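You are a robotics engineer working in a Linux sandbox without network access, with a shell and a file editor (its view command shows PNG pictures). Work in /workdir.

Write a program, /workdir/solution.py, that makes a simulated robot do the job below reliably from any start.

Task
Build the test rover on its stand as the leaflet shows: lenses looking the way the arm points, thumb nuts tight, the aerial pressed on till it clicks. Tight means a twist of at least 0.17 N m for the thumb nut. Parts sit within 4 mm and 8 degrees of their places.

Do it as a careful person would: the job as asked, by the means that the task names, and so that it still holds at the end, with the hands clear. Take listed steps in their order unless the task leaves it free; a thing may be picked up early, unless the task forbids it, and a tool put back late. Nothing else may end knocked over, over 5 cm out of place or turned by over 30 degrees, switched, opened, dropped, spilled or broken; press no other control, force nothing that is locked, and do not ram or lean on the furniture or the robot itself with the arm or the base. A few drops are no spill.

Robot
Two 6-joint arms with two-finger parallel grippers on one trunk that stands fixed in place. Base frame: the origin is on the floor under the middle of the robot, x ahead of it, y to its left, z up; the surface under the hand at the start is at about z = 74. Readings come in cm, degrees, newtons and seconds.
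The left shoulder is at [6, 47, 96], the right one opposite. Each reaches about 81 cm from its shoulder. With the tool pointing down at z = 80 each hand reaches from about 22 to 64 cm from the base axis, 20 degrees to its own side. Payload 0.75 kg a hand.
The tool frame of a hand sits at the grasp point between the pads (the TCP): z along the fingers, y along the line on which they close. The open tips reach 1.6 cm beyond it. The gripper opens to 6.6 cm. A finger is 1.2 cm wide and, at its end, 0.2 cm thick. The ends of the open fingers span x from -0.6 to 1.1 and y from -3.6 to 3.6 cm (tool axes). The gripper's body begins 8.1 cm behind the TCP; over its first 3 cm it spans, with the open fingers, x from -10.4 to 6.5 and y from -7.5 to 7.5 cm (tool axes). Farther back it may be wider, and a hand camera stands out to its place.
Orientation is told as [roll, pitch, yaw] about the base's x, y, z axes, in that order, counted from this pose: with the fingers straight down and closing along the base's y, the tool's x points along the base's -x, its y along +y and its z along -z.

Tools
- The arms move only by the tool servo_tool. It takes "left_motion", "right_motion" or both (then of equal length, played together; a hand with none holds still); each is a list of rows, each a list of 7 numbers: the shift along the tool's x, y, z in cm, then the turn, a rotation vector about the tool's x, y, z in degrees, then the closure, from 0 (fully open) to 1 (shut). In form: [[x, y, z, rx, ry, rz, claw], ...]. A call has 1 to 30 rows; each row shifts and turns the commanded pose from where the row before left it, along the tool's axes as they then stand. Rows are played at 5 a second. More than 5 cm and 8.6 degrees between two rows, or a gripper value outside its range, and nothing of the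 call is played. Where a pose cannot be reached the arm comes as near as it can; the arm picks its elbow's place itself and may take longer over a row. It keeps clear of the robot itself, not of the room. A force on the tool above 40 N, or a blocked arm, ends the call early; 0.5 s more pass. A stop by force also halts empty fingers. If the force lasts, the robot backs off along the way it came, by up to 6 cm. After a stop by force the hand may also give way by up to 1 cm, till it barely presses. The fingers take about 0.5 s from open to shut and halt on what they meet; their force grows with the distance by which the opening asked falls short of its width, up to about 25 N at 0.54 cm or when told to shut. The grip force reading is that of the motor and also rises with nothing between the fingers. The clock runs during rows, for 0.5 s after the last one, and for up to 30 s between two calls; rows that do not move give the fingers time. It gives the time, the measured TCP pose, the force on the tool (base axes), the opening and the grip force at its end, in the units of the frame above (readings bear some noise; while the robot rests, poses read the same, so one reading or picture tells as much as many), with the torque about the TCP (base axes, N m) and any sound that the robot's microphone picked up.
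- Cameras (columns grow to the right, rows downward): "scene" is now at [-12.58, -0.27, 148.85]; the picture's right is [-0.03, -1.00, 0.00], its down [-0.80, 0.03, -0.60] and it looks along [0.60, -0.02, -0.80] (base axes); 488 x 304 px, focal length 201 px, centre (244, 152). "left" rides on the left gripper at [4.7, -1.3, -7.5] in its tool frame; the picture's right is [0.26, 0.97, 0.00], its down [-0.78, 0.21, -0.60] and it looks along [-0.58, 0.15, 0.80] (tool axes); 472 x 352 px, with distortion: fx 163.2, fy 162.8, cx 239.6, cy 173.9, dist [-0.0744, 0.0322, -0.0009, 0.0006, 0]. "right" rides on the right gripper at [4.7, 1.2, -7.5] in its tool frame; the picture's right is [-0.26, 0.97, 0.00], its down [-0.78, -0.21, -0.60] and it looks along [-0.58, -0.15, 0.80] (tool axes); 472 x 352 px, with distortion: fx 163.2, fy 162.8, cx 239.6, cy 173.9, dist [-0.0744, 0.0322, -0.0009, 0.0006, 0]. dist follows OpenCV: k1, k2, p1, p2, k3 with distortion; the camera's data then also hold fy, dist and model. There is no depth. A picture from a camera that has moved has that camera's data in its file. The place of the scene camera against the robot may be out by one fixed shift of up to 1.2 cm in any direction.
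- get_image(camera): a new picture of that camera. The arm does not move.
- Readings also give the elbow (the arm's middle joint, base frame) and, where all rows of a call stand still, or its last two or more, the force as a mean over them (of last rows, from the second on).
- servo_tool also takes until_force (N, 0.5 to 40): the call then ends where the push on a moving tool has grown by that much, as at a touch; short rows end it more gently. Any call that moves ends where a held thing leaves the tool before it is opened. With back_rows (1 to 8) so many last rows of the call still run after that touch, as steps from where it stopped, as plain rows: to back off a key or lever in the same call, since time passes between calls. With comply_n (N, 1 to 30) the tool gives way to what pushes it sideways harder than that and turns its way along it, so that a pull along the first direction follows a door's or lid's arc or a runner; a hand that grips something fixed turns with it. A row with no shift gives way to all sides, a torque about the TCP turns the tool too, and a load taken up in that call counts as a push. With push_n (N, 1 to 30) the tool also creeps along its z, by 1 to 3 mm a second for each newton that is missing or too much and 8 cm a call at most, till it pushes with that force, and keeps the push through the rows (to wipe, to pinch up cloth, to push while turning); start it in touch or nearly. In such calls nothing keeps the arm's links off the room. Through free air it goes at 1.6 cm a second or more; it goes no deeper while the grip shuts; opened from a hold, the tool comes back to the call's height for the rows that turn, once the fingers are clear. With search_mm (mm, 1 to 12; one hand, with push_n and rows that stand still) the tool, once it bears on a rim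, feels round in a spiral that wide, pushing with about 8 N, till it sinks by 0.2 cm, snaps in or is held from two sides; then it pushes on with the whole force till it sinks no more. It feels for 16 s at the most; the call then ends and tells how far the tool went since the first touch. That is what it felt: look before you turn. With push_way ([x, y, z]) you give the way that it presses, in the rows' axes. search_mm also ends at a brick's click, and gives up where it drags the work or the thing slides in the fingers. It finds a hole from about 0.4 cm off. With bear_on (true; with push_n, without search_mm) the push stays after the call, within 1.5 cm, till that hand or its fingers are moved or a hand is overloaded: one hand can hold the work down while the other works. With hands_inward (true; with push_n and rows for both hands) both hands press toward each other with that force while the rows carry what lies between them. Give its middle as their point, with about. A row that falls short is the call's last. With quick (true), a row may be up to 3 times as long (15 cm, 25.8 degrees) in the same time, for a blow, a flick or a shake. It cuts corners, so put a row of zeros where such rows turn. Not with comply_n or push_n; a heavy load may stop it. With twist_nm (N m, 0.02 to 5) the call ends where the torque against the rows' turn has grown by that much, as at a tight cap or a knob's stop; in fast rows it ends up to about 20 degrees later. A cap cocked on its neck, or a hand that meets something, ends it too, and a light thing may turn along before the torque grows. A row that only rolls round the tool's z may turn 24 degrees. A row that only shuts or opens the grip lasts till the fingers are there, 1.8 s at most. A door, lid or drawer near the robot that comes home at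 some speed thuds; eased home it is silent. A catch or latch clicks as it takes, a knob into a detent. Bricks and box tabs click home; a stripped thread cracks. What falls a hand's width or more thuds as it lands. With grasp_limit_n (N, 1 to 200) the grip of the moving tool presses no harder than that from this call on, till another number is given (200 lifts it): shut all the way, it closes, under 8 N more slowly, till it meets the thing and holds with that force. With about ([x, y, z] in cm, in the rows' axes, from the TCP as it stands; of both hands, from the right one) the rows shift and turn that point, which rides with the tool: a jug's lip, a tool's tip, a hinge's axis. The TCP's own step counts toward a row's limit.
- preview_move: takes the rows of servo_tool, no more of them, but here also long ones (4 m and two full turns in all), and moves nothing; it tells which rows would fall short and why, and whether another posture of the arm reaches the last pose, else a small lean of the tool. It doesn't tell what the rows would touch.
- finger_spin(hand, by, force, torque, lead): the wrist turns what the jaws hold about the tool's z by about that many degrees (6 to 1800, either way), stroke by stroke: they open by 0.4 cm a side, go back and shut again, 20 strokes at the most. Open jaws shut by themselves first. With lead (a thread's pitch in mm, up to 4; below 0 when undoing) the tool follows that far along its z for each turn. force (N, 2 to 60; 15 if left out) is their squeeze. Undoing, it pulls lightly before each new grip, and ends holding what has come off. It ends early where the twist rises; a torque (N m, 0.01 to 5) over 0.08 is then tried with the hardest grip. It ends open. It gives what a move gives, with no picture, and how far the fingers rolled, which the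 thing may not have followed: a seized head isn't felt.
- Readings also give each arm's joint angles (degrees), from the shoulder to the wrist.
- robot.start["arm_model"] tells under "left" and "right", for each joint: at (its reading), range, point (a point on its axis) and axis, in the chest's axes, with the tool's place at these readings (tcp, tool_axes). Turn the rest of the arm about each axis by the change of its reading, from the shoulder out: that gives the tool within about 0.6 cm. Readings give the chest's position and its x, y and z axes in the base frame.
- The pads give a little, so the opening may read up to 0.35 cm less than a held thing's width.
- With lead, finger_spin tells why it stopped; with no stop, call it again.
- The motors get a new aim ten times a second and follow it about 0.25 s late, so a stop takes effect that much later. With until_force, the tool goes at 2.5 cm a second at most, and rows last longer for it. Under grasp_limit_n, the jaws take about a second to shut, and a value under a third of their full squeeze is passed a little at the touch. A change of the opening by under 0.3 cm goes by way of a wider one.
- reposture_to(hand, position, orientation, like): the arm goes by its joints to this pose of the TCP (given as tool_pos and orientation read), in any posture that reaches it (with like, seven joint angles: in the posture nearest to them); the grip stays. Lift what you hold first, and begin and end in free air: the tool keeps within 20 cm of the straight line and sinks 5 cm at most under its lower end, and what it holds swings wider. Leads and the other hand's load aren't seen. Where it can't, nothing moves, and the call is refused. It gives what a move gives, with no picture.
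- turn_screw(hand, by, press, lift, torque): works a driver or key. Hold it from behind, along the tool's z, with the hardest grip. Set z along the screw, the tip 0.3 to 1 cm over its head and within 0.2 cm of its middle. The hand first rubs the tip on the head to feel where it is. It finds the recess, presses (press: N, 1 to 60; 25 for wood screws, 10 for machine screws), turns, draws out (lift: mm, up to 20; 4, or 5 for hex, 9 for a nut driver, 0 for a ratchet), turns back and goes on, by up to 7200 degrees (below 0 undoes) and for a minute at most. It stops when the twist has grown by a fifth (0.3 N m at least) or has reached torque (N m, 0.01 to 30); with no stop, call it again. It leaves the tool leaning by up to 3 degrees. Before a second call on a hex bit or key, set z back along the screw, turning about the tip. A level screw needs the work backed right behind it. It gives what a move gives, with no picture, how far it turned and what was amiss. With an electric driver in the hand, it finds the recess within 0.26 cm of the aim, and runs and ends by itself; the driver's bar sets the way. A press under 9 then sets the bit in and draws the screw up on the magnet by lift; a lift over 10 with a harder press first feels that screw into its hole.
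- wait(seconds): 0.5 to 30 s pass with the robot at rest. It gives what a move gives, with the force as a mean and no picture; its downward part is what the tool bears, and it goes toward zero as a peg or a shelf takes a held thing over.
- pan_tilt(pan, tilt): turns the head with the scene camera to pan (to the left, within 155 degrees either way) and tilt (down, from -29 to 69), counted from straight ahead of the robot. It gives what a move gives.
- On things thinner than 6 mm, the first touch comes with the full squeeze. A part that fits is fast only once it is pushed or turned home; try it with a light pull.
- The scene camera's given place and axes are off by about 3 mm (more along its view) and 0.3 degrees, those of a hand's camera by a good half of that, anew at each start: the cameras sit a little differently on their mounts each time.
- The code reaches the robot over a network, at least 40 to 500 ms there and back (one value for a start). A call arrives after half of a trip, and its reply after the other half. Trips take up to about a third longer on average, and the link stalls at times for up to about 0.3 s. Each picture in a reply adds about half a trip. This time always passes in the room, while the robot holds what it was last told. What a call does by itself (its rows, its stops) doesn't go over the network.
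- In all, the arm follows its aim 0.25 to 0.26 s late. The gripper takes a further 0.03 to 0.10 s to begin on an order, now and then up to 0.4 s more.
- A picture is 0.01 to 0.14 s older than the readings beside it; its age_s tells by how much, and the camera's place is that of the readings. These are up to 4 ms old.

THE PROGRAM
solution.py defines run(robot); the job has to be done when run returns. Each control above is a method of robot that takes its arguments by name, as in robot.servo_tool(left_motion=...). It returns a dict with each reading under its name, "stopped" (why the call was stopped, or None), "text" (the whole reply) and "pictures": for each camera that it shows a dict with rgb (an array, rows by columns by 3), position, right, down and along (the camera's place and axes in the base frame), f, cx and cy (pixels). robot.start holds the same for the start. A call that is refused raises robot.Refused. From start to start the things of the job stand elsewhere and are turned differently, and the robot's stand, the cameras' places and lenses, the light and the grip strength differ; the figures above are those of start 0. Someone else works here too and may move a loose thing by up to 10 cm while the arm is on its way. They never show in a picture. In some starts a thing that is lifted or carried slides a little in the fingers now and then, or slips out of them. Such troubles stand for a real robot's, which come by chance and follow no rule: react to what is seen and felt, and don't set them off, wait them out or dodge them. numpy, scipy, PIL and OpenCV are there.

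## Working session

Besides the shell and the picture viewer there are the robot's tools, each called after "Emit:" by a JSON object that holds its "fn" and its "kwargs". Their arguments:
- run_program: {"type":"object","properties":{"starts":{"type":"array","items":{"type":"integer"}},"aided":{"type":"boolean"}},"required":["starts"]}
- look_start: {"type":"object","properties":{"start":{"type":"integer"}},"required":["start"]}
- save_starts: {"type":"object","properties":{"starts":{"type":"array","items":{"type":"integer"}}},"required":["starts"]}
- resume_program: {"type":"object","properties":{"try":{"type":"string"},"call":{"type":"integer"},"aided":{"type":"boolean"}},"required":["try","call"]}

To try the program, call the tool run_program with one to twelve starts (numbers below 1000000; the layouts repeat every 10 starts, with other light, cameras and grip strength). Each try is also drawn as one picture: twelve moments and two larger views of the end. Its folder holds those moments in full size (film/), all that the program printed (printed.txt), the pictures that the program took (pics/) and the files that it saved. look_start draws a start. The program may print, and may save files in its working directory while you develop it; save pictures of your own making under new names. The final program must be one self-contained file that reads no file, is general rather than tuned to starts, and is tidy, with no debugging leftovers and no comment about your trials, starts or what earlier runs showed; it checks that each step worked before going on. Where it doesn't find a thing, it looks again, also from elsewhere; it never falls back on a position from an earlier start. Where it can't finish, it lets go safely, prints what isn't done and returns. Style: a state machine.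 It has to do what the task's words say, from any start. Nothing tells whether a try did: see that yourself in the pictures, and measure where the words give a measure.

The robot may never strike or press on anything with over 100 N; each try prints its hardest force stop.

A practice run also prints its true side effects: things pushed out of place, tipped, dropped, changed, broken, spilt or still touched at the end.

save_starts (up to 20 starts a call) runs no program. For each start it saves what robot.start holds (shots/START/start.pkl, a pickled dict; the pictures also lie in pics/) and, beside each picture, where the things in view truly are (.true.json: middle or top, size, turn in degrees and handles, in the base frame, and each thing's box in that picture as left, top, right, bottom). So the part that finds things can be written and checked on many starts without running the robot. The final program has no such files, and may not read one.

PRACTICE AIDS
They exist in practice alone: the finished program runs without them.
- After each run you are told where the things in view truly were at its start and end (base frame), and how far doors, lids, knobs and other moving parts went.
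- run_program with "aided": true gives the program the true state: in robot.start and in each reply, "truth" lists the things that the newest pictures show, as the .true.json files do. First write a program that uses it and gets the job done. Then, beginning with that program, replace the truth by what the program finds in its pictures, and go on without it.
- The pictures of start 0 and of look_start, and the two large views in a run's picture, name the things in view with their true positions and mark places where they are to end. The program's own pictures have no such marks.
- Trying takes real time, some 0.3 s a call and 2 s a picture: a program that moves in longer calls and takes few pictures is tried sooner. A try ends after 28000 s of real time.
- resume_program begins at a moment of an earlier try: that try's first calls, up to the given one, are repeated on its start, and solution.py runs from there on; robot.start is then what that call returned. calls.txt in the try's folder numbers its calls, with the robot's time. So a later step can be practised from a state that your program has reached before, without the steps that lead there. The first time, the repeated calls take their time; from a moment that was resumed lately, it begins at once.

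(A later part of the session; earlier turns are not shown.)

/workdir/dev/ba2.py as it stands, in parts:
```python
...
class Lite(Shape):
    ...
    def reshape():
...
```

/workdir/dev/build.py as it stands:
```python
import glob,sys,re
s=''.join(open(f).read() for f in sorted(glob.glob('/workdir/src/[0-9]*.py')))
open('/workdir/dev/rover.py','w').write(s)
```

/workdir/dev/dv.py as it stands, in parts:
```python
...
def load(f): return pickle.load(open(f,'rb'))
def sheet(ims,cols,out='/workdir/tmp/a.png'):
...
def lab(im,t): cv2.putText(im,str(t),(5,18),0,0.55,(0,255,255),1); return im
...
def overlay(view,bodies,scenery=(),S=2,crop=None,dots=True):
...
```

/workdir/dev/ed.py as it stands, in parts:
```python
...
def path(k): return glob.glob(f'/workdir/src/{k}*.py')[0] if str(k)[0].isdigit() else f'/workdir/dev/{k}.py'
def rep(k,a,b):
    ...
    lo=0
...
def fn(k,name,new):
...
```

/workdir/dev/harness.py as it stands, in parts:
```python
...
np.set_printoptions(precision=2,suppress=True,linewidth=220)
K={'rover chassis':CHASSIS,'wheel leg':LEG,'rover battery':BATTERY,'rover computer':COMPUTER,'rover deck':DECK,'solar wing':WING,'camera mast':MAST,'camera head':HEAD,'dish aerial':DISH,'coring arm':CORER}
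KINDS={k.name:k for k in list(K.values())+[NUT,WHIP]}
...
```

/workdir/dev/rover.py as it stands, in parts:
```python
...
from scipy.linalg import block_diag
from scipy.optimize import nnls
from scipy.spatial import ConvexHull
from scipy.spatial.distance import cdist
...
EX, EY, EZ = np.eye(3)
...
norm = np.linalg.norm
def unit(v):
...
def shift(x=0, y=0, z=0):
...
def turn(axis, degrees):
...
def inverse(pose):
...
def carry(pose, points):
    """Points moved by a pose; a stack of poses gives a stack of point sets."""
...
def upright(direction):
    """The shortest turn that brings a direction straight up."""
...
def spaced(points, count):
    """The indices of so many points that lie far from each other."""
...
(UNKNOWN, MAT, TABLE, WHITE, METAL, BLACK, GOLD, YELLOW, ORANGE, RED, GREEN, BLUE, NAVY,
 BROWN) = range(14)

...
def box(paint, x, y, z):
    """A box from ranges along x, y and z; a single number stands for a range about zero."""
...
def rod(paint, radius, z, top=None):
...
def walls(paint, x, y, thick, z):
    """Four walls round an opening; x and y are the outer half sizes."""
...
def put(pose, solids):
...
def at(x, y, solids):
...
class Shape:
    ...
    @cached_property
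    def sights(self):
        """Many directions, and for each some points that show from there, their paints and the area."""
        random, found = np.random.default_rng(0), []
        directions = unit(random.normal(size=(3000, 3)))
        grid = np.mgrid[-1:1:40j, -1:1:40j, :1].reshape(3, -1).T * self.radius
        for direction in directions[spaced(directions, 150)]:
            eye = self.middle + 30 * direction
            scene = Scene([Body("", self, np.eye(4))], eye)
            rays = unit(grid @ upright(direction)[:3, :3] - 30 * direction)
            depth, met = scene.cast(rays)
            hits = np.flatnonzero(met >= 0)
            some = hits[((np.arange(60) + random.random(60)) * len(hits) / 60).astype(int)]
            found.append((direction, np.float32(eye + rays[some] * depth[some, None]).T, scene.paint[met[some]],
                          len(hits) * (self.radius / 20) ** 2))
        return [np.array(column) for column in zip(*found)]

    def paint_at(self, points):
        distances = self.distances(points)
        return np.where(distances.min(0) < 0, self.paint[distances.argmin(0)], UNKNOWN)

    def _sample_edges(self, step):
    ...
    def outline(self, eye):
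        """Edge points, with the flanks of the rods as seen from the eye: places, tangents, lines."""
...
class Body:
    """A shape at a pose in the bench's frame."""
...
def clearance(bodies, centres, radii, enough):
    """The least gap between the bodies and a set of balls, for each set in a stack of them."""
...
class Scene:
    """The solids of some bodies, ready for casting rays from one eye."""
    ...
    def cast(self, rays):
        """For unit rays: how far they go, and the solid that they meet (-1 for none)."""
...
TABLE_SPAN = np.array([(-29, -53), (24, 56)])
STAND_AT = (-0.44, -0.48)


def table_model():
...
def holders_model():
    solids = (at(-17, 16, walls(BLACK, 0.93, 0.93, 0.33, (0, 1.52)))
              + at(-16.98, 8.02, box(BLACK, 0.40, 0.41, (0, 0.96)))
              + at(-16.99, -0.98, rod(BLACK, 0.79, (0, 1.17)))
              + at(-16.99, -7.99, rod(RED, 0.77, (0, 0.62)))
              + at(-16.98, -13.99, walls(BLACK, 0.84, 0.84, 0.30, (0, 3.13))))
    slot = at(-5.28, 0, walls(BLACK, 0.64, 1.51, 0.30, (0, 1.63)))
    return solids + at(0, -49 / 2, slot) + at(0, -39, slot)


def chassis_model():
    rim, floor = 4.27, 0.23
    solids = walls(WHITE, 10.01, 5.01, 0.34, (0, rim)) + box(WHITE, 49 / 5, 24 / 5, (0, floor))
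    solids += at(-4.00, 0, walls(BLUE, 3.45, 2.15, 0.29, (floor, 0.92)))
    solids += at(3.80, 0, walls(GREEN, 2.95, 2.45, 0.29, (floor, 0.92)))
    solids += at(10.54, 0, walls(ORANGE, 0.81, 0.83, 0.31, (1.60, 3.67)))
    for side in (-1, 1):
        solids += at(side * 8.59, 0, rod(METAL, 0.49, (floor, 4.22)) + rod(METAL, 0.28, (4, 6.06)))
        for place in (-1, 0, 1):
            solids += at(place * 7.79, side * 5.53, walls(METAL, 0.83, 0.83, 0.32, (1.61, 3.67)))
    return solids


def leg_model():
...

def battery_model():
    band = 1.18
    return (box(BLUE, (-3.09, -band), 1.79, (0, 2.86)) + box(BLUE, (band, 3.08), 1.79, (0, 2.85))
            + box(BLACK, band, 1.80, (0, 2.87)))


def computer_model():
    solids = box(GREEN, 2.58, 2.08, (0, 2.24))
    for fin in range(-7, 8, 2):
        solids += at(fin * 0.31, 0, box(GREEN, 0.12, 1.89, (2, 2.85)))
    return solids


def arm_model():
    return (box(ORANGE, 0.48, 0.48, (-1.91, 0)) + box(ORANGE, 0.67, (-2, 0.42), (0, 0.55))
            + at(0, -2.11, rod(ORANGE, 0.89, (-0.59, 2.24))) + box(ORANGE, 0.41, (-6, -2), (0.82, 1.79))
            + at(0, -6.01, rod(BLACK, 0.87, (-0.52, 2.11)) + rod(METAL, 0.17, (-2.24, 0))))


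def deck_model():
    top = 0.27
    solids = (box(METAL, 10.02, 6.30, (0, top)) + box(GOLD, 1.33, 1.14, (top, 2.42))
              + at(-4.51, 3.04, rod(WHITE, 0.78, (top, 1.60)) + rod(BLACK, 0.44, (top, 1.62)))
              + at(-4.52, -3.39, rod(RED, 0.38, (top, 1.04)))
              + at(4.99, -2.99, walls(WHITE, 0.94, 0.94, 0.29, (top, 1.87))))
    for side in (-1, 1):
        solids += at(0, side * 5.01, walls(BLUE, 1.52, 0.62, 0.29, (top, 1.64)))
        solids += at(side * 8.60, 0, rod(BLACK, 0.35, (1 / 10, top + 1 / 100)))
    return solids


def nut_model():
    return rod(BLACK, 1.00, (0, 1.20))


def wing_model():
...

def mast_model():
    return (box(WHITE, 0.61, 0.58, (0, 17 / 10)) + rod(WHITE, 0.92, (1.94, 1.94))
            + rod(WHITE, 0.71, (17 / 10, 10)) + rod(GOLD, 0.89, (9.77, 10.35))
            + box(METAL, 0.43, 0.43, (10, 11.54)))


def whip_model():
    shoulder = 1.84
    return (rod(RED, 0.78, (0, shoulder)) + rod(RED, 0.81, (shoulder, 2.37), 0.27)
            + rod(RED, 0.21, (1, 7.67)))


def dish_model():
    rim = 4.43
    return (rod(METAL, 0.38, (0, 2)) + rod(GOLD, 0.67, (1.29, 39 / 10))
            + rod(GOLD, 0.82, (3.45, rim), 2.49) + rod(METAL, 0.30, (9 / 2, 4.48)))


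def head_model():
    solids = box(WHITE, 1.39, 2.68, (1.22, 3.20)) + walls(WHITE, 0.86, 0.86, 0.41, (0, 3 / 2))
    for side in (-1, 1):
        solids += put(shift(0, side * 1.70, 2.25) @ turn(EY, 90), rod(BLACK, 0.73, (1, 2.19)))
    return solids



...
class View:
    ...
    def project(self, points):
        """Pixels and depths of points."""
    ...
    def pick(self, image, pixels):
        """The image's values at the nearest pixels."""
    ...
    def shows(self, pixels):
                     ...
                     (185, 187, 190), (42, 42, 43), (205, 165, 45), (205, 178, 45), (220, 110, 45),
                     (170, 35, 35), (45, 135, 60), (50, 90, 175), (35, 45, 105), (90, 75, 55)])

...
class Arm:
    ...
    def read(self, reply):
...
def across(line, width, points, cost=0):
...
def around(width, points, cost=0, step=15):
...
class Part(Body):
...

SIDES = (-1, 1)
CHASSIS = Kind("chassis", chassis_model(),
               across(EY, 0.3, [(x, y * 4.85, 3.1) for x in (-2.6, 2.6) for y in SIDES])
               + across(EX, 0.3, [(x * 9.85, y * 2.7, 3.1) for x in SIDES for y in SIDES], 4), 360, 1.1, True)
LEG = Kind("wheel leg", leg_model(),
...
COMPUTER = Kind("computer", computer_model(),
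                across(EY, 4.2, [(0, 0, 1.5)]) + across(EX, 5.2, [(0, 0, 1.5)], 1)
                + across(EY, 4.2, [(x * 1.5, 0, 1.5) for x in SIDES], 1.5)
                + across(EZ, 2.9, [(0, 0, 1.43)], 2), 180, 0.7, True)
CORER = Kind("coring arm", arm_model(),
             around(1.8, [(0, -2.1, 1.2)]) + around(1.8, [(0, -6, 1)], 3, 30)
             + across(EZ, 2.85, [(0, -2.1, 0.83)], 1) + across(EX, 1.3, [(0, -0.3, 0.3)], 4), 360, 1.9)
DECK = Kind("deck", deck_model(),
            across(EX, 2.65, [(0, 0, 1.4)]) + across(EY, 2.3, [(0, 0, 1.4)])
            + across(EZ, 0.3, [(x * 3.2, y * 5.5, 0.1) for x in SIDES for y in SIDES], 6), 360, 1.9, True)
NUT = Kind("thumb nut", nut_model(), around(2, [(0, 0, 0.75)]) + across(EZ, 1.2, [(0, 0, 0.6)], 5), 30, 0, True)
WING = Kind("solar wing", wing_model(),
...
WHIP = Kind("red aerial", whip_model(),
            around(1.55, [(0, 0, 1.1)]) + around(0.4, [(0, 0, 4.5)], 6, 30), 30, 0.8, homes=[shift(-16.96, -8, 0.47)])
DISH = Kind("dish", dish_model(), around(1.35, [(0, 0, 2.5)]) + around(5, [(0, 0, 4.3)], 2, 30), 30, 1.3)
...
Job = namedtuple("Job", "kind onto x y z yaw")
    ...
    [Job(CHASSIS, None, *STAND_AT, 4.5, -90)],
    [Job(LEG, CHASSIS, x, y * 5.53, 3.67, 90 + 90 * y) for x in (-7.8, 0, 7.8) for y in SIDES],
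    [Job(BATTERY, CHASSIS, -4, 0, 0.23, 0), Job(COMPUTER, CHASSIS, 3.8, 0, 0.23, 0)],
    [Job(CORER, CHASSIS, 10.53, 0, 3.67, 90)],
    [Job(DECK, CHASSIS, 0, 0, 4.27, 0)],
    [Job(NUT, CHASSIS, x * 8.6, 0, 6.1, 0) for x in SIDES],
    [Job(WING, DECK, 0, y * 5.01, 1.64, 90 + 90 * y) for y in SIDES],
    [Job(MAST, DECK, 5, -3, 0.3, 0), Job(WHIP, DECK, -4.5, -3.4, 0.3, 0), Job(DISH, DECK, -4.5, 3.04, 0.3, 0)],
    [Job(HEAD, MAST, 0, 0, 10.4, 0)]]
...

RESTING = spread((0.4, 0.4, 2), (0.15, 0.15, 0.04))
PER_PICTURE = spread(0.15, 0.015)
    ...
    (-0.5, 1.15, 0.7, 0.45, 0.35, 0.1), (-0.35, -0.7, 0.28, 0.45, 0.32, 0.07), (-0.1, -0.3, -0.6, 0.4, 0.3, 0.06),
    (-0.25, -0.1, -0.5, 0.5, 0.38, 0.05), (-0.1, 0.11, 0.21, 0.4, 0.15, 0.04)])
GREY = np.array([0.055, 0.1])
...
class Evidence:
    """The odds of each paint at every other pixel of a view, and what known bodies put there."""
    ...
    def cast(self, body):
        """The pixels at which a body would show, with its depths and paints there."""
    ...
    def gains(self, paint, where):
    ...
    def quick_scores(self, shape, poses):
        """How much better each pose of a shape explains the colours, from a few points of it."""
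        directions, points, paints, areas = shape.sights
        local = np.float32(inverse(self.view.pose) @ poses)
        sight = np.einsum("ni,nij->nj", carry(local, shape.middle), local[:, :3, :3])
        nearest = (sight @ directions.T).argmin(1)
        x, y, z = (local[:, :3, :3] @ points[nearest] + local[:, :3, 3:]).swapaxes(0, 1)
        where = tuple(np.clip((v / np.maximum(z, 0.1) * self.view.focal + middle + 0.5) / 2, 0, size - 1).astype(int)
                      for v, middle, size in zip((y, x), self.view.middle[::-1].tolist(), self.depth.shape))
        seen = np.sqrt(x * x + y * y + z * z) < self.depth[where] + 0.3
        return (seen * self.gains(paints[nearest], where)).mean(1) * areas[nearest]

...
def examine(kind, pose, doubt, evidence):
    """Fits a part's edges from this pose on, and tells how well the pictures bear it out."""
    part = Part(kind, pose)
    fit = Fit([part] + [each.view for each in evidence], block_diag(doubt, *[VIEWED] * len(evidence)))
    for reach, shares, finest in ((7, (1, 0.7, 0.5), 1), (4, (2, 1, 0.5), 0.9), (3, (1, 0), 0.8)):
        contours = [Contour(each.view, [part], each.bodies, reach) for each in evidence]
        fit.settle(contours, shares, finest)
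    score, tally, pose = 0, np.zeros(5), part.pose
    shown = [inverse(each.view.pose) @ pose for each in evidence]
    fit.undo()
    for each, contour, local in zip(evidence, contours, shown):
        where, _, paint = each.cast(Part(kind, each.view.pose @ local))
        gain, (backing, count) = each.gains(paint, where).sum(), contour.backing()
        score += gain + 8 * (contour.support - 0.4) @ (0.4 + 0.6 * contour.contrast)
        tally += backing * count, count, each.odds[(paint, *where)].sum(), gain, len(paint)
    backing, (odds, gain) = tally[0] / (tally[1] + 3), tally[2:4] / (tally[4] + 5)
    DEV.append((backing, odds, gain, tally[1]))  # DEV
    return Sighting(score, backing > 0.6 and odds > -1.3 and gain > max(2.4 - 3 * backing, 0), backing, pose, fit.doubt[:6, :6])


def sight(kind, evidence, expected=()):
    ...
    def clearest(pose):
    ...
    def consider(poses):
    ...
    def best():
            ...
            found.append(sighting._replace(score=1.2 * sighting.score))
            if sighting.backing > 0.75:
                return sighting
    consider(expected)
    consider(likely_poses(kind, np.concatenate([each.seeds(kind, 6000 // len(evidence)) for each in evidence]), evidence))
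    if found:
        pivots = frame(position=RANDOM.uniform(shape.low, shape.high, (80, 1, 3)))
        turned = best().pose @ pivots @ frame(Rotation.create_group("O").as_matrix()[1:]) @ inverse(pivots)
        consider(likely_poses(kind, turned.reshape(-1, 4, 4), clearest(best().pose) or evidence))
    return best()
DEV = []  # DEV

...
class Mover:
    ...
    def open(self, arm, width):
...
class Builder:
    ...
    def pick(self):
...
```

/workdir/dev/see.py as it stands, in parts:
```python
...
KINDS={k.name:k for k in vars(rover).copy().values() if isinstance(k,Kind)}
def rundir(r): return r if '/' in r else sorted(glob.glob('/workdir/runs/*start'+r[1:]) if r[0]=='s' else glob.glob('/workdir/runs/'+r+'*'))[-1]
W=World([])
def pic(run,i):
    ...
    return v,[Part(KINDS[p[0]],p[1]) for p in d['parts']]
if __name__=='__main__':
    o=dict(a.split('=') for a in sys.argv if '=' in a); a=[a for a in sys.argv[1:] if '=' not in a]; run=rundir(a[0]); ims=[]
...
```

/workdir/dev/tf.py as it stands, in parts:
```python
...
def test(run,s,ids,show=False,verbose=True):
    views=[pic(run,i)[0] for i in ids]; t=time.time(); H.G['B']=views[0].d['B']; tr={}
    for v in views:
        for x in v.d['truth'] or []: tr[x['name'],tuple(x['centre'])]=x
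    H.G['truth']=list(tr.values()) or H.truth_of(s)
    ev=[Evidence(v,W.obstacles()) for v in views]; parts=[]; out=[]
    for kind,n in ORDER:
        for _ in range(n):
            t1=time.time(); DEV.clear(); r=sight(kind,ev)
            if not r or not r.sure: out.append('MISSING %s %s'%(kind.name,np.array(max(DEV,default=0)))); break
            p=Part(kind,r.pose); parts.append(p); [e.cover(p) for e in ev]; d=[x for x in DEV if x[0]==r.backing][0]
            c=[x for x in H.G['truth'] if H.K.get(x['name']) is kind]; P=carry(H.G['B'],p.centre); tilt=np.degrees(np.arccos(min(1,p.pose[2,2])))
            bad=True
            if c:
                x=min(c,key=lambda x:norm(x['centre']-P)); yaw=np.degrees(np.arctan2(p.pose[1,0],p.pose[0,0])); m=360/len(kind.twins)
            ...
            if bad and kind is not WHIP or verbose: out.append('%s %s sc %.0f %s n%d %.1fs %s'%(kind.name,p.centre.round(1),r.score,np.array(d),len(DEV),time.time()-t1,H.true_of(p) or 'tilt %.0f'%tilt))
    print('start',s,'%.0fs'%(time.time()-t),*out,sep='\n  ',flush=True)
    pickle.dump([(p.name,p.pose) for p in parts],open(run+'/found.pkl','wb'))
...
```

```bash
cd /workdir/dev; cat > /tmp/e.py <<'EOF'
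from ed import *
fn(30,'chassis_model','''
def chassis_model():
    rim, floor = 4.47, 0.42
    solids = walls(WHITE, 10, 5, 0.34, (0.1, rim)) + box(WHITE, 9.8, 4.8, (0, floor))
    solids += at(-4, 0, walls(BLUE, 3.45, 2.15, 0.3, (floor, 1.12)))
    solids += at(3.8, 0, walls(GREEN, 2.95, 2.45, 0.3, (floor, 1.12)))
    solids += at(10.53, 0, walls(ORANGE, 0.82, 0.83, 0.3, (1.8, 3.87)))
    for side in SIDES:
        solids += at(side * 8.6, 0, rod(METAL, 0.49, (floor, 4.44)) + rod(METAL, 0.28, (4, 6.27)))
        for place in (-7.8, 0, 7.8):
            solids += at(place, side * 5.53, walls(METAL, 0.83, 0.83, 0.31, (1.8, 3.87)))
    return solids
''')
fn(30,'battery_model','''
def battery_model():
    return (box(BLUE, (-3.09, -1.2), 1.79, (0, 2.96)) + box(BLUE, (1.2, 3.09), 1.79, (0, 2.96))
            + box(BLACK, 1.2, 1.8, (0, 2.97)))
''')
fn(30,'computer_model','''
def computer_model():
    solids = box(GREEN, 2.58, 2.08, (0, 2.35))
    for fin in range(-7, 8, 2):
        solids += at(fin * 0.31, 0, box(GREEN, 0.12, 1.89, (2, 2.96)))
    return solids
''')
rep(30,"rod(METAL, 0.17, (-2.24, 0))","rod(METAL, 0.18, (-2.5, 0))")
fn(30,'deck_model','''
def deck_model():
    top = 0.38
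    solids = (box(METAL, 10, 6.3, (0, top)) + box(GOLD, 1.33, 1.14, (top, 2.55))
              + at(-4.5, 3.02, rod(WHITE, 0.78, (top, 1.72)) + rod(BLACK, 0.44, (top, 1.74)))
              + at(-4.5, -3.4, rod(RED, 0.38, (top, 1.16)))
              + at(5, -3, walls(WHITE, 0.94, 0.94, 0.3, (top, 1.98))))
    for side in SIDES:
        solids += at(0, side * 5, walls(BLUE, 1.52, 0.62, 0.3, (top, 1.76)))
        solids += at(side * 8.6, 0, rod(BLACK, 0.35, (0.1, top + 0.01)))
    return solids
''')
fn(30,'nut_model','''
def nut_model():
    return rod(BLACK, 1.23, (0, 1.78))
''')
fn(30,'mast_model','''
def mast_model():
    return (box(WHITE, 0.59, 0.59, (0, 1.7)) + rod(WHITE, 0.92, (1.7, 1.98)) + rod(WHITE, 0.7, (1.7, 10))
            + rod(GOLD, 0.89, (9.8, 10.38)) + box(METAL, 0.43, 0.43, (10, 11.57)))
''')
fn(30,'whip_model','''
def whip_model():
    return rod(RED, 0.79, (0, 2.05)) + rod(RED, 0.79, (2.05, 2.6), 0.27) + rod(RED, 0.21, (1, 7.95))
''')
fn(30,'dish_model','''
def dish_model():
    return (rod(METAL, 0.38, (0, 2)) + rod(GOLD, 0.67, (1.5, 3.9))
            + rod(GOLD, 0.82, (3.66, 4.62), 2.49) + rod(METAL, 0.3, (4.5, 4.68)))
''')
fn(30,'head_model','''
def head_model():
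    solids = box(WHITE, 1.39, 2.68, (1.35, 3.34)) + walls(WHITE, 0.86, 0.86, 0.35, (0, 1.5))
    for side in SIDES:
        solids += put(shift(0, side * 1.7, 2.37) @ turn(EY, 90), rod(BLACK, 0.73, (1, 2.19)))
    return solids
''')
rep(30,"              + at(-16.99, -7.99, rod(RED, 0.77, (0, 0.62)))\n","")
rep(30,"STAND_AT = (-0.44, -0.48)\n","STAND_AT = (-0.44, -0.48)\nSIDES = (-1, 1)\n")
rep(55,"SIDES = (-1, 1)\n","")
rep(55,"y * 4.85, 3.1)","y * 4.85, 3.3)"); rep(55,"y * 2.7, 3.1)","y * 2.7, 3.3)")
rep(55,"y * 5.53, 3.67,","y * 5.53, 3.88,"); rep(55,"10.53, 0, 3.67","10.53, 0, 3.88")
rep(55,"-4, 0, 0.23, 0), Job(COMPUTER, CHASSIS, 3.8, 0, 0.23, 0)","-4, 0, 0.4, 0), Job(COMPUTER, CHASSIS, 3.8, 0, 0.4, 0)")
rep(55,"0, 0, 4.27, 0)","0, 0, 4.49, 0)"); rep(55,"x * 8.6, 0, 6.1, 0","x * 8.6, 0, 6.3, 0")
rep(55,"y * 5.01, 1.64,","y * 5.38, 1.78,")
rep(55,"5, -3, 0.3, 0), Job(WHIP, DECK, -4.5, -3.4, 0.3, 0), Job(DISH, DECK, -4.5, 3.04, 0.3, 0)","5, -3, 0.4, 0), Job(WHIP, DECK, -4.5, -3.4, 0.4, 0), Job(DISH, DECK, -4.5, 3.02, 0.4, 0)")
rep(55,"around(2, [(0, 0, 0.75)]) + across(EZ, 1.2, [(0, 0, 0.6)], 5)","around(2.5, [(0, 0, 1)]) + across(EZ, 1.8, [(0, 0, 0.9)], 5)")
rep(55,"shift(-16.96, -8, 0.47)","shift(-17, -8)")
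rep('harness',"'coring arm':CORER}","'coring arm':CORER,'thumb nut':NUT,'whip aerial':WHIP}")
EOF
PYTHONPATH=. python3 /tmp/e.py; cd ..; python3 dev/build.py; cat dev/dv.py | head -50; ls runs | tail -22; grep -n "nut" runs/019_start11/printed.txt | head
```

```text
import sys,glob,pickle,json,time; sys.path.insert(0,'/workdir/dev')
import build
from rover import *
import rover
if os.path.exists("/workdir/tmp/a.png") and "runs" not in os.getcwd(): os.remove("/workdir/tmp/a.png")
np.set_printoptions(precision=2,suppress=True,linewidth=200)
R0=np.diag([-1.,1.,-1.])
def load(f): return pickle.load(open(f,'rb'))
def sheet(ims,cols,out='/workdir/tmp/a.png'):
    H=max(i.shape[0] for i in ims);W=max(i.shape[1] for i in ims)
    ims=[cv2.copyMakeBorder(i,0,H-i.shape[0],0,W-i.shape[1],0) for i in ims]
    while len(ims)%cols: ims.append(np.zeros_like(ims[0]))
    cv2.imwrite(out,np.vstack([np.hstack(ims[i:i+cols]) for i in range(0,len(ims),cols)]))
def lab(im,t): cv2.putText(im,str(t),(5,18),0,0.55,(0,255,255),1); return im
def gam(im,g=0.75): return (255*(im/255.)**g).astype(np.uint8)
def campose(p):
    U,_,V=np.linalg.svd(np.array([p['right'],p['down'],p['along']]).T); return frame(U@V,p['position'])
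def toolpose(r,h): return frame(Rotation.from_euler('xyz',r[h+'_orientation'],degrees=True).as_matrix()@R0,r[h+'_tool_pos'])
def truth_of(s):
    seen={}
    for c in ['scene','left','right']:
        for t in json.load(open(f'/workdir/shots/{s%10}/pics/000_{c}.true.json'))['things']: seen[(t['name'],tuple(t['centre']))]=t
    return list(seen.values())
def bench_of(s):
    d=[t for t in truth_of(s) if t['name']=='rover deck'][0]['centre']; return shift(d[0]-4.5,d[1]+34,75)
KIND={'rover chassis':'chassis','wheel leg':'leg','rover battery':'battery','rover computer':'computer','rover deck':'deck','solar wing':'wing','camera mast':'mast','camera head':'head','dish aerial':'dish','coring arm':'arm'}
def overlay(view,bodies,scenery=(),S=2,crop=None,dots=True):
    im=cv2.resize(gam(view.rgb[:,:,::-1]),None,fx=S,fy=S,interpolation=cv2.INTER_CUBIC)
    if bodies and dots:
        c=Contour(view,bodies,scenery,3,spacing=2); 
        if len(c.pixels):
            c.match(0*c.contrast,0.8)
            for p,w in zip((c.pixels+.5)*S-.5,c.support): cv2.circle(im,tuple(np.rint(p*8).astype(int)),6,(0,255,0) if w>.5 else (255,0,255),-1,cv2.LINE_AA,3)
    if crop is not None:
        p,d=view.project(np.array(crop[0],float)); h=crop[1]*view.focal/d*S; p=(p+.5)*S; N=crop[2]
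        im=cv2.warpAffine(im,np.array([[N/2/h,0,N/2-p[0]*N/2/h],[0,N/2/h,N/2-p[1]*N/2/h]]),(N,N))
    return im

def match(c,blur):
    P,m,pull=c.gearing(); e,w=c.match(m,blur); return P,e,w,pull
014_start5
014_start7
015_start1
015_start2
016_start1
017_start0
017_start1
017_start2
017_start3
017_start4
017_start5
017_start6
017_start7
017_start8
017_start9
018_start10
018_start14
018_start15
018_start16
018_start19
019_start11
019_start12
43:[26 35s 43s]   admit thumb nut [ 0.3 16.   3.5] 0.61 up -0.91
44:[26 35s 44s]   admit thumb nut [ 0.6 17.1  0.6] 0.64 up 1.00
```

```bash
cd /workdir/dev; cat > /tmp/t.py <<'EOF'
from see import *
for run in sorted(glob.glob('/workdir/runs/01[789]*')):
    seen={}
    for f in sorted(glob.glob(run+'/p0*.pkl')):
        d=load(f)
        for t in d['truth'] or []:
            if t['name']=='thumb nut': seen.setdefault(tuple(np.round(carry(inverse(d['B']),t['centre']),1))+(t['tilt'],),[]).append(int(f[-7:-4]))
    print(run[-12:],{tuple(map(float,k)):(v[0],v[-1]) for k,v in seen.items()})
EOF
PYTHONPATH=. python3 /tmp/t.py; cat ../solution.py; ls ../runs/019_start12 | head -20; python3 -c "
import json
for t in json.load(open('/workdir/shots/0/pics/000_scene.true.json'))['things'][:30]: print(t)" | cut -c1-250 | head -5
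```

```text
import sys; sys.path.insert(0,'/workdir/dev')
from harness import *
def stiff(b):
    w,m=b.world,b.mover; a=w.arms[1]; log=[]; m.park(w.arms[0]); m.open(a,4)
    tools=shift(-16.96,-14,2.5)@turn(EZ,range(0,360,15))@turn(EY,180)@PAD
    c=strain(a.solve(tools))+abs(a.solve(tools)[:,5])/100+crowding(hand_gaps(w.parts,tools,4.)); T=tools[c.argmin()]
    m.travel(a,a.solve(T@shift(z=-6))); m.look(a); m.slide(a,T); m.trim(a,T,T[:3,3],.1); m.open(a,0); q0=a.aim
    def rec(t): log.append((t,a.aim,a.joints,m.reply['right_contact_force'],m.reply['right_moment'],m.reply['right_joint angles']))
    for j,s in enumerate((1,1,1,2,1,2)):
        for k in (1,2,3,0,-1,-2,-3,0):
            m.send(a,[q0+np.eye(6)[j]*k*s]*5); rec((j,k*s))
            if k==3 and j in(1,5): m.call('wait',seconds=4); rec((j,'w'))
    pickle.dump(log,open('stiff.pkl','wb')); m.open(a,4); m.slide(a,T@shift(z=-6))
def show(b,part):
    w,m=b.world,b.mover; b.part=part; P=Planner(w,part,[],[]); P.check(0); c=P.costs[0]+P.grip_costs; side,g=np.unravel_index(c.argmin(),c.shape)
    if np.isinf(c.min()): return say('no grip',part.name)
    a=w.arms[side]; o=w.other(a); m.park(o); home=part.pose; b.take(Stage(a,P.grips[g],P.widths[g],None)); T0=a.tool
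    m.slide(a,shift(z=6)@T0); m.look(a); sg=1 if a.side=='left' else -1
    mid=(a.root+o.root)[:3,3]/2; at=np.array([mid[0]+30,mid[1]+3*sg,27])
    Ts=frame(Rotation.random(3000,random_state=1).as_matrix(),at); Ps=Ts@inverse(a.grip)
    c=strain(a.solve(Ts))+4*norm(Ps[:,:3,2]-unit((0,sg,.9)),axis=1)+3*np.maximum(sg*Ts[:,1,2]+.2,0); m.travel(a,a.solve(Ts[c.argmin()])); m.look(a); seen=[]; m.open(o,6.6)
    for k in range(3):
        p=part.pose[:3,3]; C=frame(Rotation.random(6000,random_state=k).as_matrix(),p)@shift(z=-14)@turn(EX,-18); Ts=C@inverse(o.mount); q=o.solve(Ts); d=unit(C[:,:3,3]-p)
        c=strain(q)+abs(q-o.joints).max(1)/100+6*abs(d@part.pose[:3,2]-(-.9,-.1,-.2)[k])+sum(4*np.maximum(d@e,0)**2 for e in seen[1:])
        A,r=a.balls(a.joints,a.width,True)
        for i in np.argsort(c)[:300]:
            B,s=o.balls(q[i],6.6)
            if np.isfinite(c[i]) and (cdist(A,B)-r[:,None]-s).min()>2.5 and clearance(w.obstacles(part),B,s,3)>2.5: m.travel(o,q[i]); m.look(o); seen.append(d[i]); say('SHOWN',part.name,G['pic']); break
    m.park(o); m.travel(a,a.solve(shift(z=6)@T0)); m.slide(a,shift(z=.3)@T0,free=False); b.release(a)
def test(b):
    b.survey(); b.job=None
    if G['s']==11: stiff(b)
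    for k in {11:(WING,WHIP,MAST,NUT),12:(DISH,HEAD,CORER,NUT,WHIP)}[G['s']]:
        try:
            for p in [p for p in b.world.parts if p.kind is k][:1+(k is NUT)]:
                b.world.remove(p); p=b.scout.inspect(p)
                if p: show(b,p)
        except Trouble as e:
            say('TROUBLE',e)
            for a in b.world.arms: a.part=None; b.mover.open(a,5); b.mover.slide(a,shift(z=4)@a.tool)
    return lambda:None
def run(robot): main(robot,test)
calls.txt
film
film.png
moves.pkl
p001.pkl
p002.pkl
p003.pkl
p004.pkl
p005.pkl
p006.pkl
p007.pkl
p008.pkl
p009.pkl
p010.pkl
p011.pkl
p012.pkl
p013.pkl
p014.pkl
p015.pkl
p016.pkl
{'name': 'rover chassis', 'centre': [41.9, 15.0, 78.1], 'size': [21.4, 12.7, 6.3], 'yaw': -90.0, 'tilt': 0, 'foot_top_z': [75.0, 81.3], 'box': [180, 138, 231, 164]}
{'name': 'wheel leg', 'centre': [66.8, 22.6, 79.9], 'size': [6.0, 5.8, 9.7], 'yaw': -7.0, 'tilt': 41, 'foot_top_z': [74.3, 85.5]}
{'name': 'wheel leg', 'centre': [56.8, 15.7, 80.4], 'size': [6.0, 5.8, 9.7], 'yaw': -90.0, 'tilt': 0, 'foot_top_z': [75.5, 85.2], 'box': [201, 113, 214, 134]}
{'name': 'wheel leg', 'centre': [50.5, 5.3, 78.9], 'size': [6.0, 5.8, 9.7], 'yaw': -174.0, 'tilt': 61, 'foot_top_z': [73.9, 83.8], 'box': [222, 126, 236, 140]}
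{'name': 'wheel leg', 'centre': [53.5, 33.0, 78.8], 'size': [6.0, 5.8, 9.7], 'yaw': -22.0, 'tilt': 0, 'foot_top_z': [74.0, 83.7], 'box': [163, 123, 180, 141]}Traceback (most recent call last):
  File "/tmp/t.py", line 1, in <module>
    from see import *
  File "/workdir/dev/see.py", line 2, in <module>
    from dv import *
  File "/workdir/dev/dv.py", line 3, in <module>
    from rover import *
  File "/workdir/dev/rover.py", line 16, in <module>
    import cv2
ModuleNotFoundError: No module named 'cv2'
```

```bash
cd /workdir/dev; cat > py <<'EOF'
#!/bin/bash
cd /workdir/dev; PYTHONPATH=.:$PYTHONPATH python3 "$@"
EOF
chmod +x py; ./py /tmp/t.py
```

```text
s/017_start0 {(11.9, 1.9, 0.9, 0.0): (3, 8)}
s/017_start1 {}
s/017_start2 {}
s/017_start3 {}
s/017_start4 {}
s/017_start5 {}
s/017_start6 {}
s/017_start7 {(10.4, -14.5, 0.9, 0.0): (3, 4)}
s/017_start8 {}
s/017_start9 {}
/018_start10 {(11.9, 1.9, 0.9, 0.0): (3, 3)}
/018_start14 {}
/018_start15 {}
/018_start16 {}
/018_start19 {}
/019_start11 {(8.2, 8.3, 0.9, 0.0): (6, 43)}
/019_start12 {}
```

```bash
cd /workdir/dev; ./py see.py 019_start11 6 7 40 41 42 43 c=3.5 'at=(8.2,8.3,.9)' N=250 n=6 d=0; grep -n "look 4[0-9]" ../runs/019_start11/printed.txt | cut -c1-120
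```

```text
139:[170 353s 461s]     look 40 right none cam 0.0 0.00
147:[179 375s 486s]     look 41 left 0.75 cam 0.3 0.05 0.37/72 moved [-0.8   0.7   0.9   0.37 -0.13  0.01] est-true [-5.
152:[184 383s 495s]     look 42 left 0.77 cam 0.2 0.10 0.33/47 moved [ 0.3  -0.1   1.   -0.04  0.03  0.12] est-true [-5.
157:[188 389s 501s]     look 43 left 0.77 cam 0.2 0.11 0.30/43 moved [ 0.  -0.  -0.2  0.   0.  -0. ] est-true [-5.89 -2.
```

View /workdir/tmp/a.png

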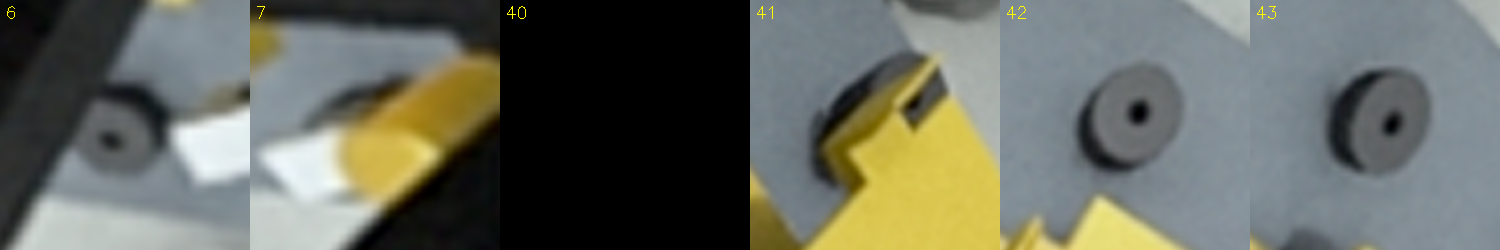

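```bash
cd /workdir/dev; cat > /tmp/t.py <<'EOF'
from see import *
N={0:[(11.9,1.9),(7.6,-11.8)],1:[(8.2,8.3)],7:[(10.4,-14.5)],5:[(8.2,-5)],6:[(10.3,.6)]}
for run in sorted(glob.glob('/workdir/runs/01[789]*')):
    s=int(run.split('start')[-1])%10; out=[]
    for i in range(1,13):
        if not os.path.exists(run+'/p%03d.pkl'%i): continue
        v,_=pic(run,i)
        e=Evidence(v,W.fixed); light=np.log(np.float32(v.rgb)+10)@MIX.T; m=np.median(light[::2,::2][e.paint==MAT],axis=0) if (e.paint==MAT).any() else 0
        for x,y in N.get(s,[])[:1]:
            ring=carry(turn(EZ,range(0,360,30)),(.7,0,1.8))+(x,y,0); p,d=v.project(ring)
            if v.shows(p).all() and d.min()>1 and d.max()<35: out.append(np.median(v.pick(light,p),axis=0)-m)
    if out: print(run[-12:],*out)
EOF
./py /tmp/t.py
```

```text
s/017_start0 [-0.52  0.06  0.1 ] [-0.52  0.07  0.11]
s/017_start1 [-0.1   0.06  0.09] [-0.27  0.14  0.72]
s/017_start5 [-0.21  0.17  0.61] [-0.15  0.07  0.12]
s/017_start6 [-0.31  0.07  0.08] [-0.41  0.09  0.12] [-0.21  0.07  0.11]
s/017_start7 [-0.62  0.08  0.17]
/018_start10 [-0.52  0.05  0.09]
/018_start15 [-0.49  0.05  0.06] [-0.57  0.03  0.03] [-0.13  0.08  0.09] [-0.32  0.07  0.1 ]
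/018_start16 [-0.31  0.07  0.08] [-0.23  0.07  0.12]
/019_start11 [-0.23  0.06  0.09] [-0.35  0.06  0.08]
```

```bash
cd /workdir/dev; cat > /tmp/e.py <<'EOF'
from ed import *
rep(20," BROWN) = range(14)"," BROWN, SLATE) = range(15)")
rep(40,"(90, 75, 55)])","(90, 75, 55),\n                     (78, 77, 78)])")
rep(65,"(-0.1, 0.11, 0.21, 0.4, 0.15, 0.04)])","(-0.1, 0.11, 0.21, 0.4, 0.15, 0.04), (-0.35, 0.065, 0.1, 0.2, 0.03, 0.025)])")
fn(30,'nut_model','''
def nut_model():
    return (rod(BLACK, 1.23, (0.02, 1.78)) + rod(SLATE, 1.22, (0.01, 1.79)) + rod(BLACK, 0.3, (0, 1.8)))
''')
rep(60,"(0.15, 0.15, 0.04))","(0.15, 0.15, 0.07))")
EOF
./py /tmp/e.py; ./py build.py; (./py tf.py 018 10 14 15 16 > /tmp/a.txt &  ./py tf.py 018 19 > /tmp/b.txt; ./py tf.py 019 11 12 >> /tmp/b.txt; wait); cat /tmp/a.txt /tmp/b.txt | cut -c1-150
```

```text
start
  10
  19s
  MISSING thumb nut [  0.57  -0.15   2.46 110.87]
start
  14
  19s
  solar wing [ -9.  -30.7   0.8] sc 7990 [   0.65   -0.72    2.42 1242.  ] n16 2.1s est-true [ 0.14 -0.3  -0.62] yaw -112/-112 tilt 12/12
  solar wing [-17.9 -48.3   0.8] sc 6569 [  0.8   -0.31   2.84 225.99] n13 1.7s est-true [-0.02 -0.34  0.59] yaw 91/-88 tilt 167/11
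  MISSING thumb nut [  0.53  -0.51   2.53 106.52]
start
  15
  14s
  thumb nut [-25.2  25.9  -0.2] sc 1195 [  0.93  -0.27   2.48 155.75] n12 1.1s tilt 1
  thumb nut [-3.7 47.4  0.3] sc 419 [  0.66  -0.26   3.08 121.66] n9 1.0s tilt 41
start
  16
  15s
  thumb nut [10.3  0.7  0.9] sc 586 [  0.86  -0.44   1.96 127.45] n12 1.1s tilt 1
  MISSING thumb nut [  0.6   -0.53   2.8  140.95]
start
  11
  21s
  thumb nut [ 0.6 16.2  3.3] sc 423 [  0.68  -0.6    2.67 117.23] n8 1.9s est-true [-7.6   7.87  2.37] yaw -67/86 tilt 132/0
  thumb nut [ 2.  18.3  4.2] sc 341 [  0.67  -0.85   1.92 106.78] n8 1.3s est-true [-6.21  9.98  3.3 ] yaw 97/86 tilt 100/0
start
  12
  18s
  thumb nut [ 5.1 17.4  4.6] sc 462 [  0.7   -0.13   2.76 109.5 ] n9 1.2s tilt 148
  thumb nut [ 0.  48.6  0.7] sc 423 [  0.64  -0.37   2.98 129.26] n10 1.1s tilt 88Traceback (most recent call last):
  File "/workdir/dev/tf.py", line 2, in <module>
    from see import *
  File "/workdir/dev/see.py", line 2, in <module>
    from dv import *
  File "/workdir/dev/dv.py", line 5, in <module>
    if os.path.exists("/workdir/tmp/a.png") and "runs" not in os.getcwd(): os.remove("/workdir/tmp/a.png")
       ^^
NameError: name 'os' is not defined. Did you forget to import 'os'?
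```

```bash
cd /workdir/dev; cat > build.py <<'EOF'
import glob,sys,re,os
s=''.join(open(f).read() for f in sorted(glob.glob('/workdir/src/[0-9]*.py')))
if open('/workdir/dev/rover.py').read()!=s:
    t='/workdir/dev/.r%d'%os.getpid(); open(t,'w').write(s); os.replace(t,'/workdir/dev/rover.py')
if __name__=='__main__' and 'final' in sys.argv:
    open('/workdir/solution.py','w').write(''.join(l for l in s.splitlines(True) if '# DEV' not in l))
EOF
cat > sf.py <<'EOF'
# sf.py run x,y,z half : crops of all survey views round a point, with found parts
from see import *
ims=[]
for spec in sys.argv[1:]:
    r,p,h=spec.split(':'); run=rundir(r); p=np.array(eval(p),float); parts=[Part(KINDS[n],T) for n,T in load(run+'/found.pkl')]; c=[]
    for i in range(1,13):
        if not os.path.exists(run+'/p%03d.pkl'%i): continue
        v,_=pic(run,i); px,d=v.project(p)
        if d>1 and v.shows(px): c.append((norm(v.centre-p),i,v))
    for _,i,v in sorted(c)[:3]: ims.append(lab(overlay(v,W.fixed+parts,S=5,crop=(p,float(h),250)),i))
sheet(ims,6)
EOF
./py sf.py 018_start10:11.9,1.9,1:4 018_start10:7.6,-11.8,1:4 019_start11:1,17,3:6 019_start11:8.2,8.3,1:4 019_start12:5,17,4:6 019_start12:0,48.6,0:4
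```

```text
(no output)
```

View /workdir/tmp/a.png

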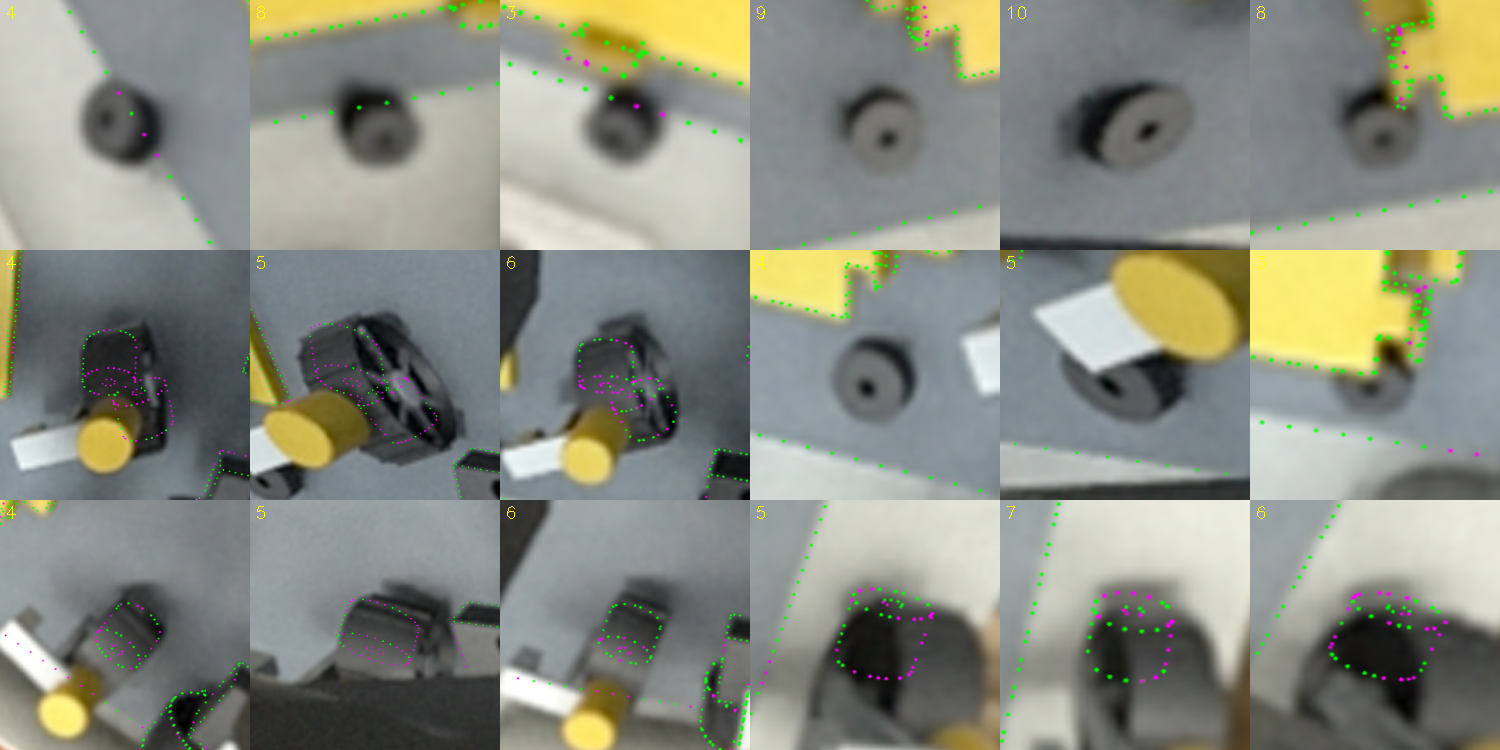

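```bash
cd /workdir/dev; ./py -c "
from see import *
print([T[:3,3].round(1).tolist() for n,T in load('/workdir/runs/019_start11/found.pkl') if n=='wheel leg'])"
cat > /tmp/e.py <<'EOF'
from ed import *
rep(10,"from scipy.optimize import nnls\n","from scipy.ndimage import distance_transform_edt\nfrom scipy.optimize import nnls\n")
fn(20,'Shape.sights','''
    def sights(self):
        """Many directions; for each 60 points that show and 20 just beside them, their paints, and the area."""
        random, found = np.random.default_rng(0), []
        directions, cell = unit(random.normal(size=(3000, 3))), (self.radius + 0.8) / 22
        grid = np.mgrid[-22:23, -22:23, :1].reshape(3, -1).T * cell
        for direction in directions[spaced(directions, 150)]:
            eye = self.middle + 30 * direction
            scene = Scene([Body("", self, np.eye(4))], eye)
            rays = unit(grid @ upright(direction)[:3, :3] - 30 * direction)
            depth, met = scene.cast(rays)
            gaps, (rows, columns) = distance_transform_edt(met.reshape(45, 45) < 0, cell, return_indices=True)
            zones = np.flatnonzero(met >= 0), np.flatnonzero(abs(gaps - 0.55 - cell) < cell / 2)
            some = np.concatenate([zone[((np.arange(count) + random.random(count)) * len(zone) / count).astype(int)]
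                                   for zone, count in zip(zones, (60, 20))])
            nearest = (45 * rows + columns).ravel()[some]
            found.append((direction, np.float32(eye + rays[some] * depth[nearest, None]).T, scene.paint[met[nearest]],
                          len(zones[0]) * cell ** 2))
        return [np.array(column) for column in zip(*found)]
''')
rep(65,"""        seen = np.sqrt(x * x + y * y + z * z) < self.depth[where] + 0.3
        return (seen * self.gains(paints[nearest], where)).mean(1) * areas[nearest]""",
"""        gains = self.gains(paints[nearest], where) * (np.sqrt(x * x + y * y + z * z) < self.depth[where] + 0.3)
        return (gains[:, :60].mean(1) - 0.8 * np.maximum(gains[:, 60:], 0).mean(1)) * areas[nearest]""")
rep(65,'''"""How much better each pose of a shape explains the colours, from a few points of it."""''','''"""How much better each pose of a shape explains the colours, less what spills over its outline."""''')
rep(65,"""    return Sighting(score, backing > 0.6 and odds > -1.3 and gain > max(2.4 - 3 * backing, 0), backing, pose, fit.doubt[:6, :6])""",
"""    points, normals, _ = kind.shape.faces
    buried = np.mean(clearance(evidence[0].bodies[1:], carry(pose, points - 0.1 * normals)[::10, None], 0, 1) < 0)
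    sure = backing > 0.6 and odds > -1.3 and gain > max(2.4 - 3 * backing, 0) and buried < 0.2
    return Sighting(score * (1 - buried), sure, backing, pose, fit.doubt[:6, :6])""")
EOF
./py /tmp/e.py; ./py build.py; (./py tf.py 018 10 14 15 16 > /tmp/a.txt &  ./py tf.py 018 19 > /tmp/b.txt; ./py tf.py 019 11 12 >> /tmp/b.txt; wait); cat /tmp/a.txt /tmp/b.txt | cut -c1-150
```

```text
[[3.3, 32.0, 8.3], [3.2, 32.0, 8.3], [3.2, 32.0, 8.3], [3.2, 32.0, 8.3], [3.2, 32.0, 8.3], [3.2, 32.0, 8.3]]
start
  10
  30s
  MISSING wheel leg [ 0.82 -0.84  0.04 47.  ]
  thumb nut [  7.9 -11.5   0.9] sc 676 [  0.85  -0.41   2.17 119.01] n13 2.2s est-true [ -4.03 -13.45  -0.03] yaw 120/74 tilt 1/0
start
  14
  26s
  solar wing [ -8.7 -30.4   1.1] sc 7892 [  0.67  -0.27   2.82 340.  ] n14 2.6s est-true [ 0.42  0.01 -0.3 ] yaw 66/-112 tilt 170/12
  solar wing [-17.8 -47.9   0.8] sc 6913 [  0.72  -0.31   2.82 242.44] n12 2.1s est-true [0.1  0.13 0.62] yaw 91/-88 tilt 168/11
  wheel leg [ 0.6 49.6  3.5] sc 1408 [  0.76  -0.7    2.45 144.16] n14 1.9s est-true [-0.59  1.34 -0.31] yaw -38/-93 tilt 5/0
  thumb nut [-24.6   9.3  -0.2] sc 1064 [  0.92  -0.48   2.42 148.94] n12 1.4s tilt 1
  thumb nut [9.9 2.8 0.8] sc 491 [ 0.92 -0.75  1.55 84.78] n13 1.6s tilt 1
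start
  15
  24s
  deck [  4.7 -34.    1.2] sc 15462 [  0.92  -0.32   2.57 721.35] n14 2.1s est-true [ 0.15  0.02 -0.06] yaw 90/-90 tilt 0/0
  solar wing [ -8.9 -39.6   1. ] sc 8430 [  0.87  -0.65   2.47 964.6 ] n15 2.2s est-true [ 0.17  0.13 -0.71] yaw 84/84 tilt 12/3
  wheel leg [10.6 39.9  4.5] sc 242 [  0.79  -0.86   0.14 127.85] n10 1.3s est-true [ 1.55 -0.61 -0.93] yaw -55/-5 tilt 6/0
  thumb nut [-25.2  25.9  -0.2] sc 1194 [  0.92  -0.25   2.5  155.84] n14 1.4s tilt 0
  thumb nut [ 8.2 -4.8  0.9] sc 745 [  0.9   -0.68   2.07 116.56] n12 1.4s tilt 1
start
  16
  22s
  wheel leg [-3.2 14.3  2.4] sc 2621 [  0.79  -0.68   1.47 302.07] n15 1.6s est-true [ 0.26  0.02 -0.41] yaw -97/-99 tilt 106/96
  thumb nut [10.4  0.7  0.9] sc 598 [  0.86  -0.41   2.01 130.45] n13 1.4s tilt 1
  thumb nut [9.2 9.5 0.9] sc 544 [  0.87  -0.58   1.57 118.1 ] n12 1.4s tilt 0
start
  19
  24s
  MISSING thumb nut [ 0.85 -0.44  2.61 34.  ]
start
  11
  25s
  thumb nut [-0.7 47.  -0.1] sc 682 [  0.91  -0.36   2.28 122.15] n14 2.0s est-true [-8.89 38.7  -1.05] yaw -80/86 tilt 1/0
  MISSING thumb nut [  0.4   -0.82   1.67 127.15]
start
  12
  23s
  wheel leg [ 3.1 50.   3.2] sc 1431 [  0.61  -1.01   2.25 139.88] n13 1.6s est-true [ 1.27  2.38 -0.59] yaw -82/-177 tilt 7/0
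  thumb nut [-23.1  20.1  -0.1] sc 818 [  0.73  -0.52   2.77 143.95] n8 1.2s tilt 93
  thumb nut [9.2 2.2 0.9] sc 829 [  0.87  -0.34   2.16 134.23] n12 1.3s tilt 1
```

```bash
cd /workdir/dev; cat > /tmp/e.py <<'EOF'
from ed import *
rep(65,"""clearest(best().pose) or evidence))
""","""clearest(best().pose) or evidence))
        consider(best().pose @ shift(*shape.middle) @ turn(np.eye(3), 180) @ shift(*-shape.middle))
""")
rep('tf',"print('start',s,'%.0fs'%(time.time()-t),","print('start %d %.0fs'%(s,time.time()-t),")
EOF
./py /tmp/e.py; ./py build.py; cd ..; grep -h "TEXT\|STOPPED" runs/01[4-9]*/printed.txt | sed -E 's/^\[[^]]*\] //; s/[0-9]+\.?[0-9]*/N/g' | sort | uniq -c | sort -rn | cut -c1-420 | head -14
```

```text
     52 TEXT ['stops so far: N, the hardest at N N']
      7 TEXT ['right hand out of reach, approached as far as the arm can: row N (row N: joint N at its end (N is at the shoulder); short by N cm and N degrees)']
      4 TEXT ["right hand out of reach, approached as far as the arm can: row N (row N: the arm would meet the robot's body; short by N cm and N degrees)"]
      3 TEXT ['the left wrist leant on something, up to N N']
      3 TEXT ['stops so far: N, the hardest at N N', 'stopped in row N (right hand): the force on the tool passed its limit at N N (the readings are from after the stop); the commanded pose is now the measured one']
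      3 TEXT ["left hand out of reach, approached as far as the arm can: row N (row N: the arm would meet the robot's body; short by N cm and N degrees)"]
      3 STOPPED stopped in row N (right hand): the force on the tool passed its limit at N N (the readings are from after the stop); the commanded pose is now the measured one
      2 STOPPED stopped in row N (left hand): the held thing left the tool; the commanded pose is now the measured one
      2 STOPPED stopped in row N (left hand): the force on the tool passed its limit at N N (the readings are from after the stop); the commanded pose is now the measured one
      1 TEXT ['stopped in row N (left hand): the held thing left the tool; the commanded pose is now the measured one']
      1 TEXT ['heard: thud']
      1 TEXT ['heard: thud', 'stopped in row N (left hand): the held thing left the tool; the commanded pose is now the measured one']
```

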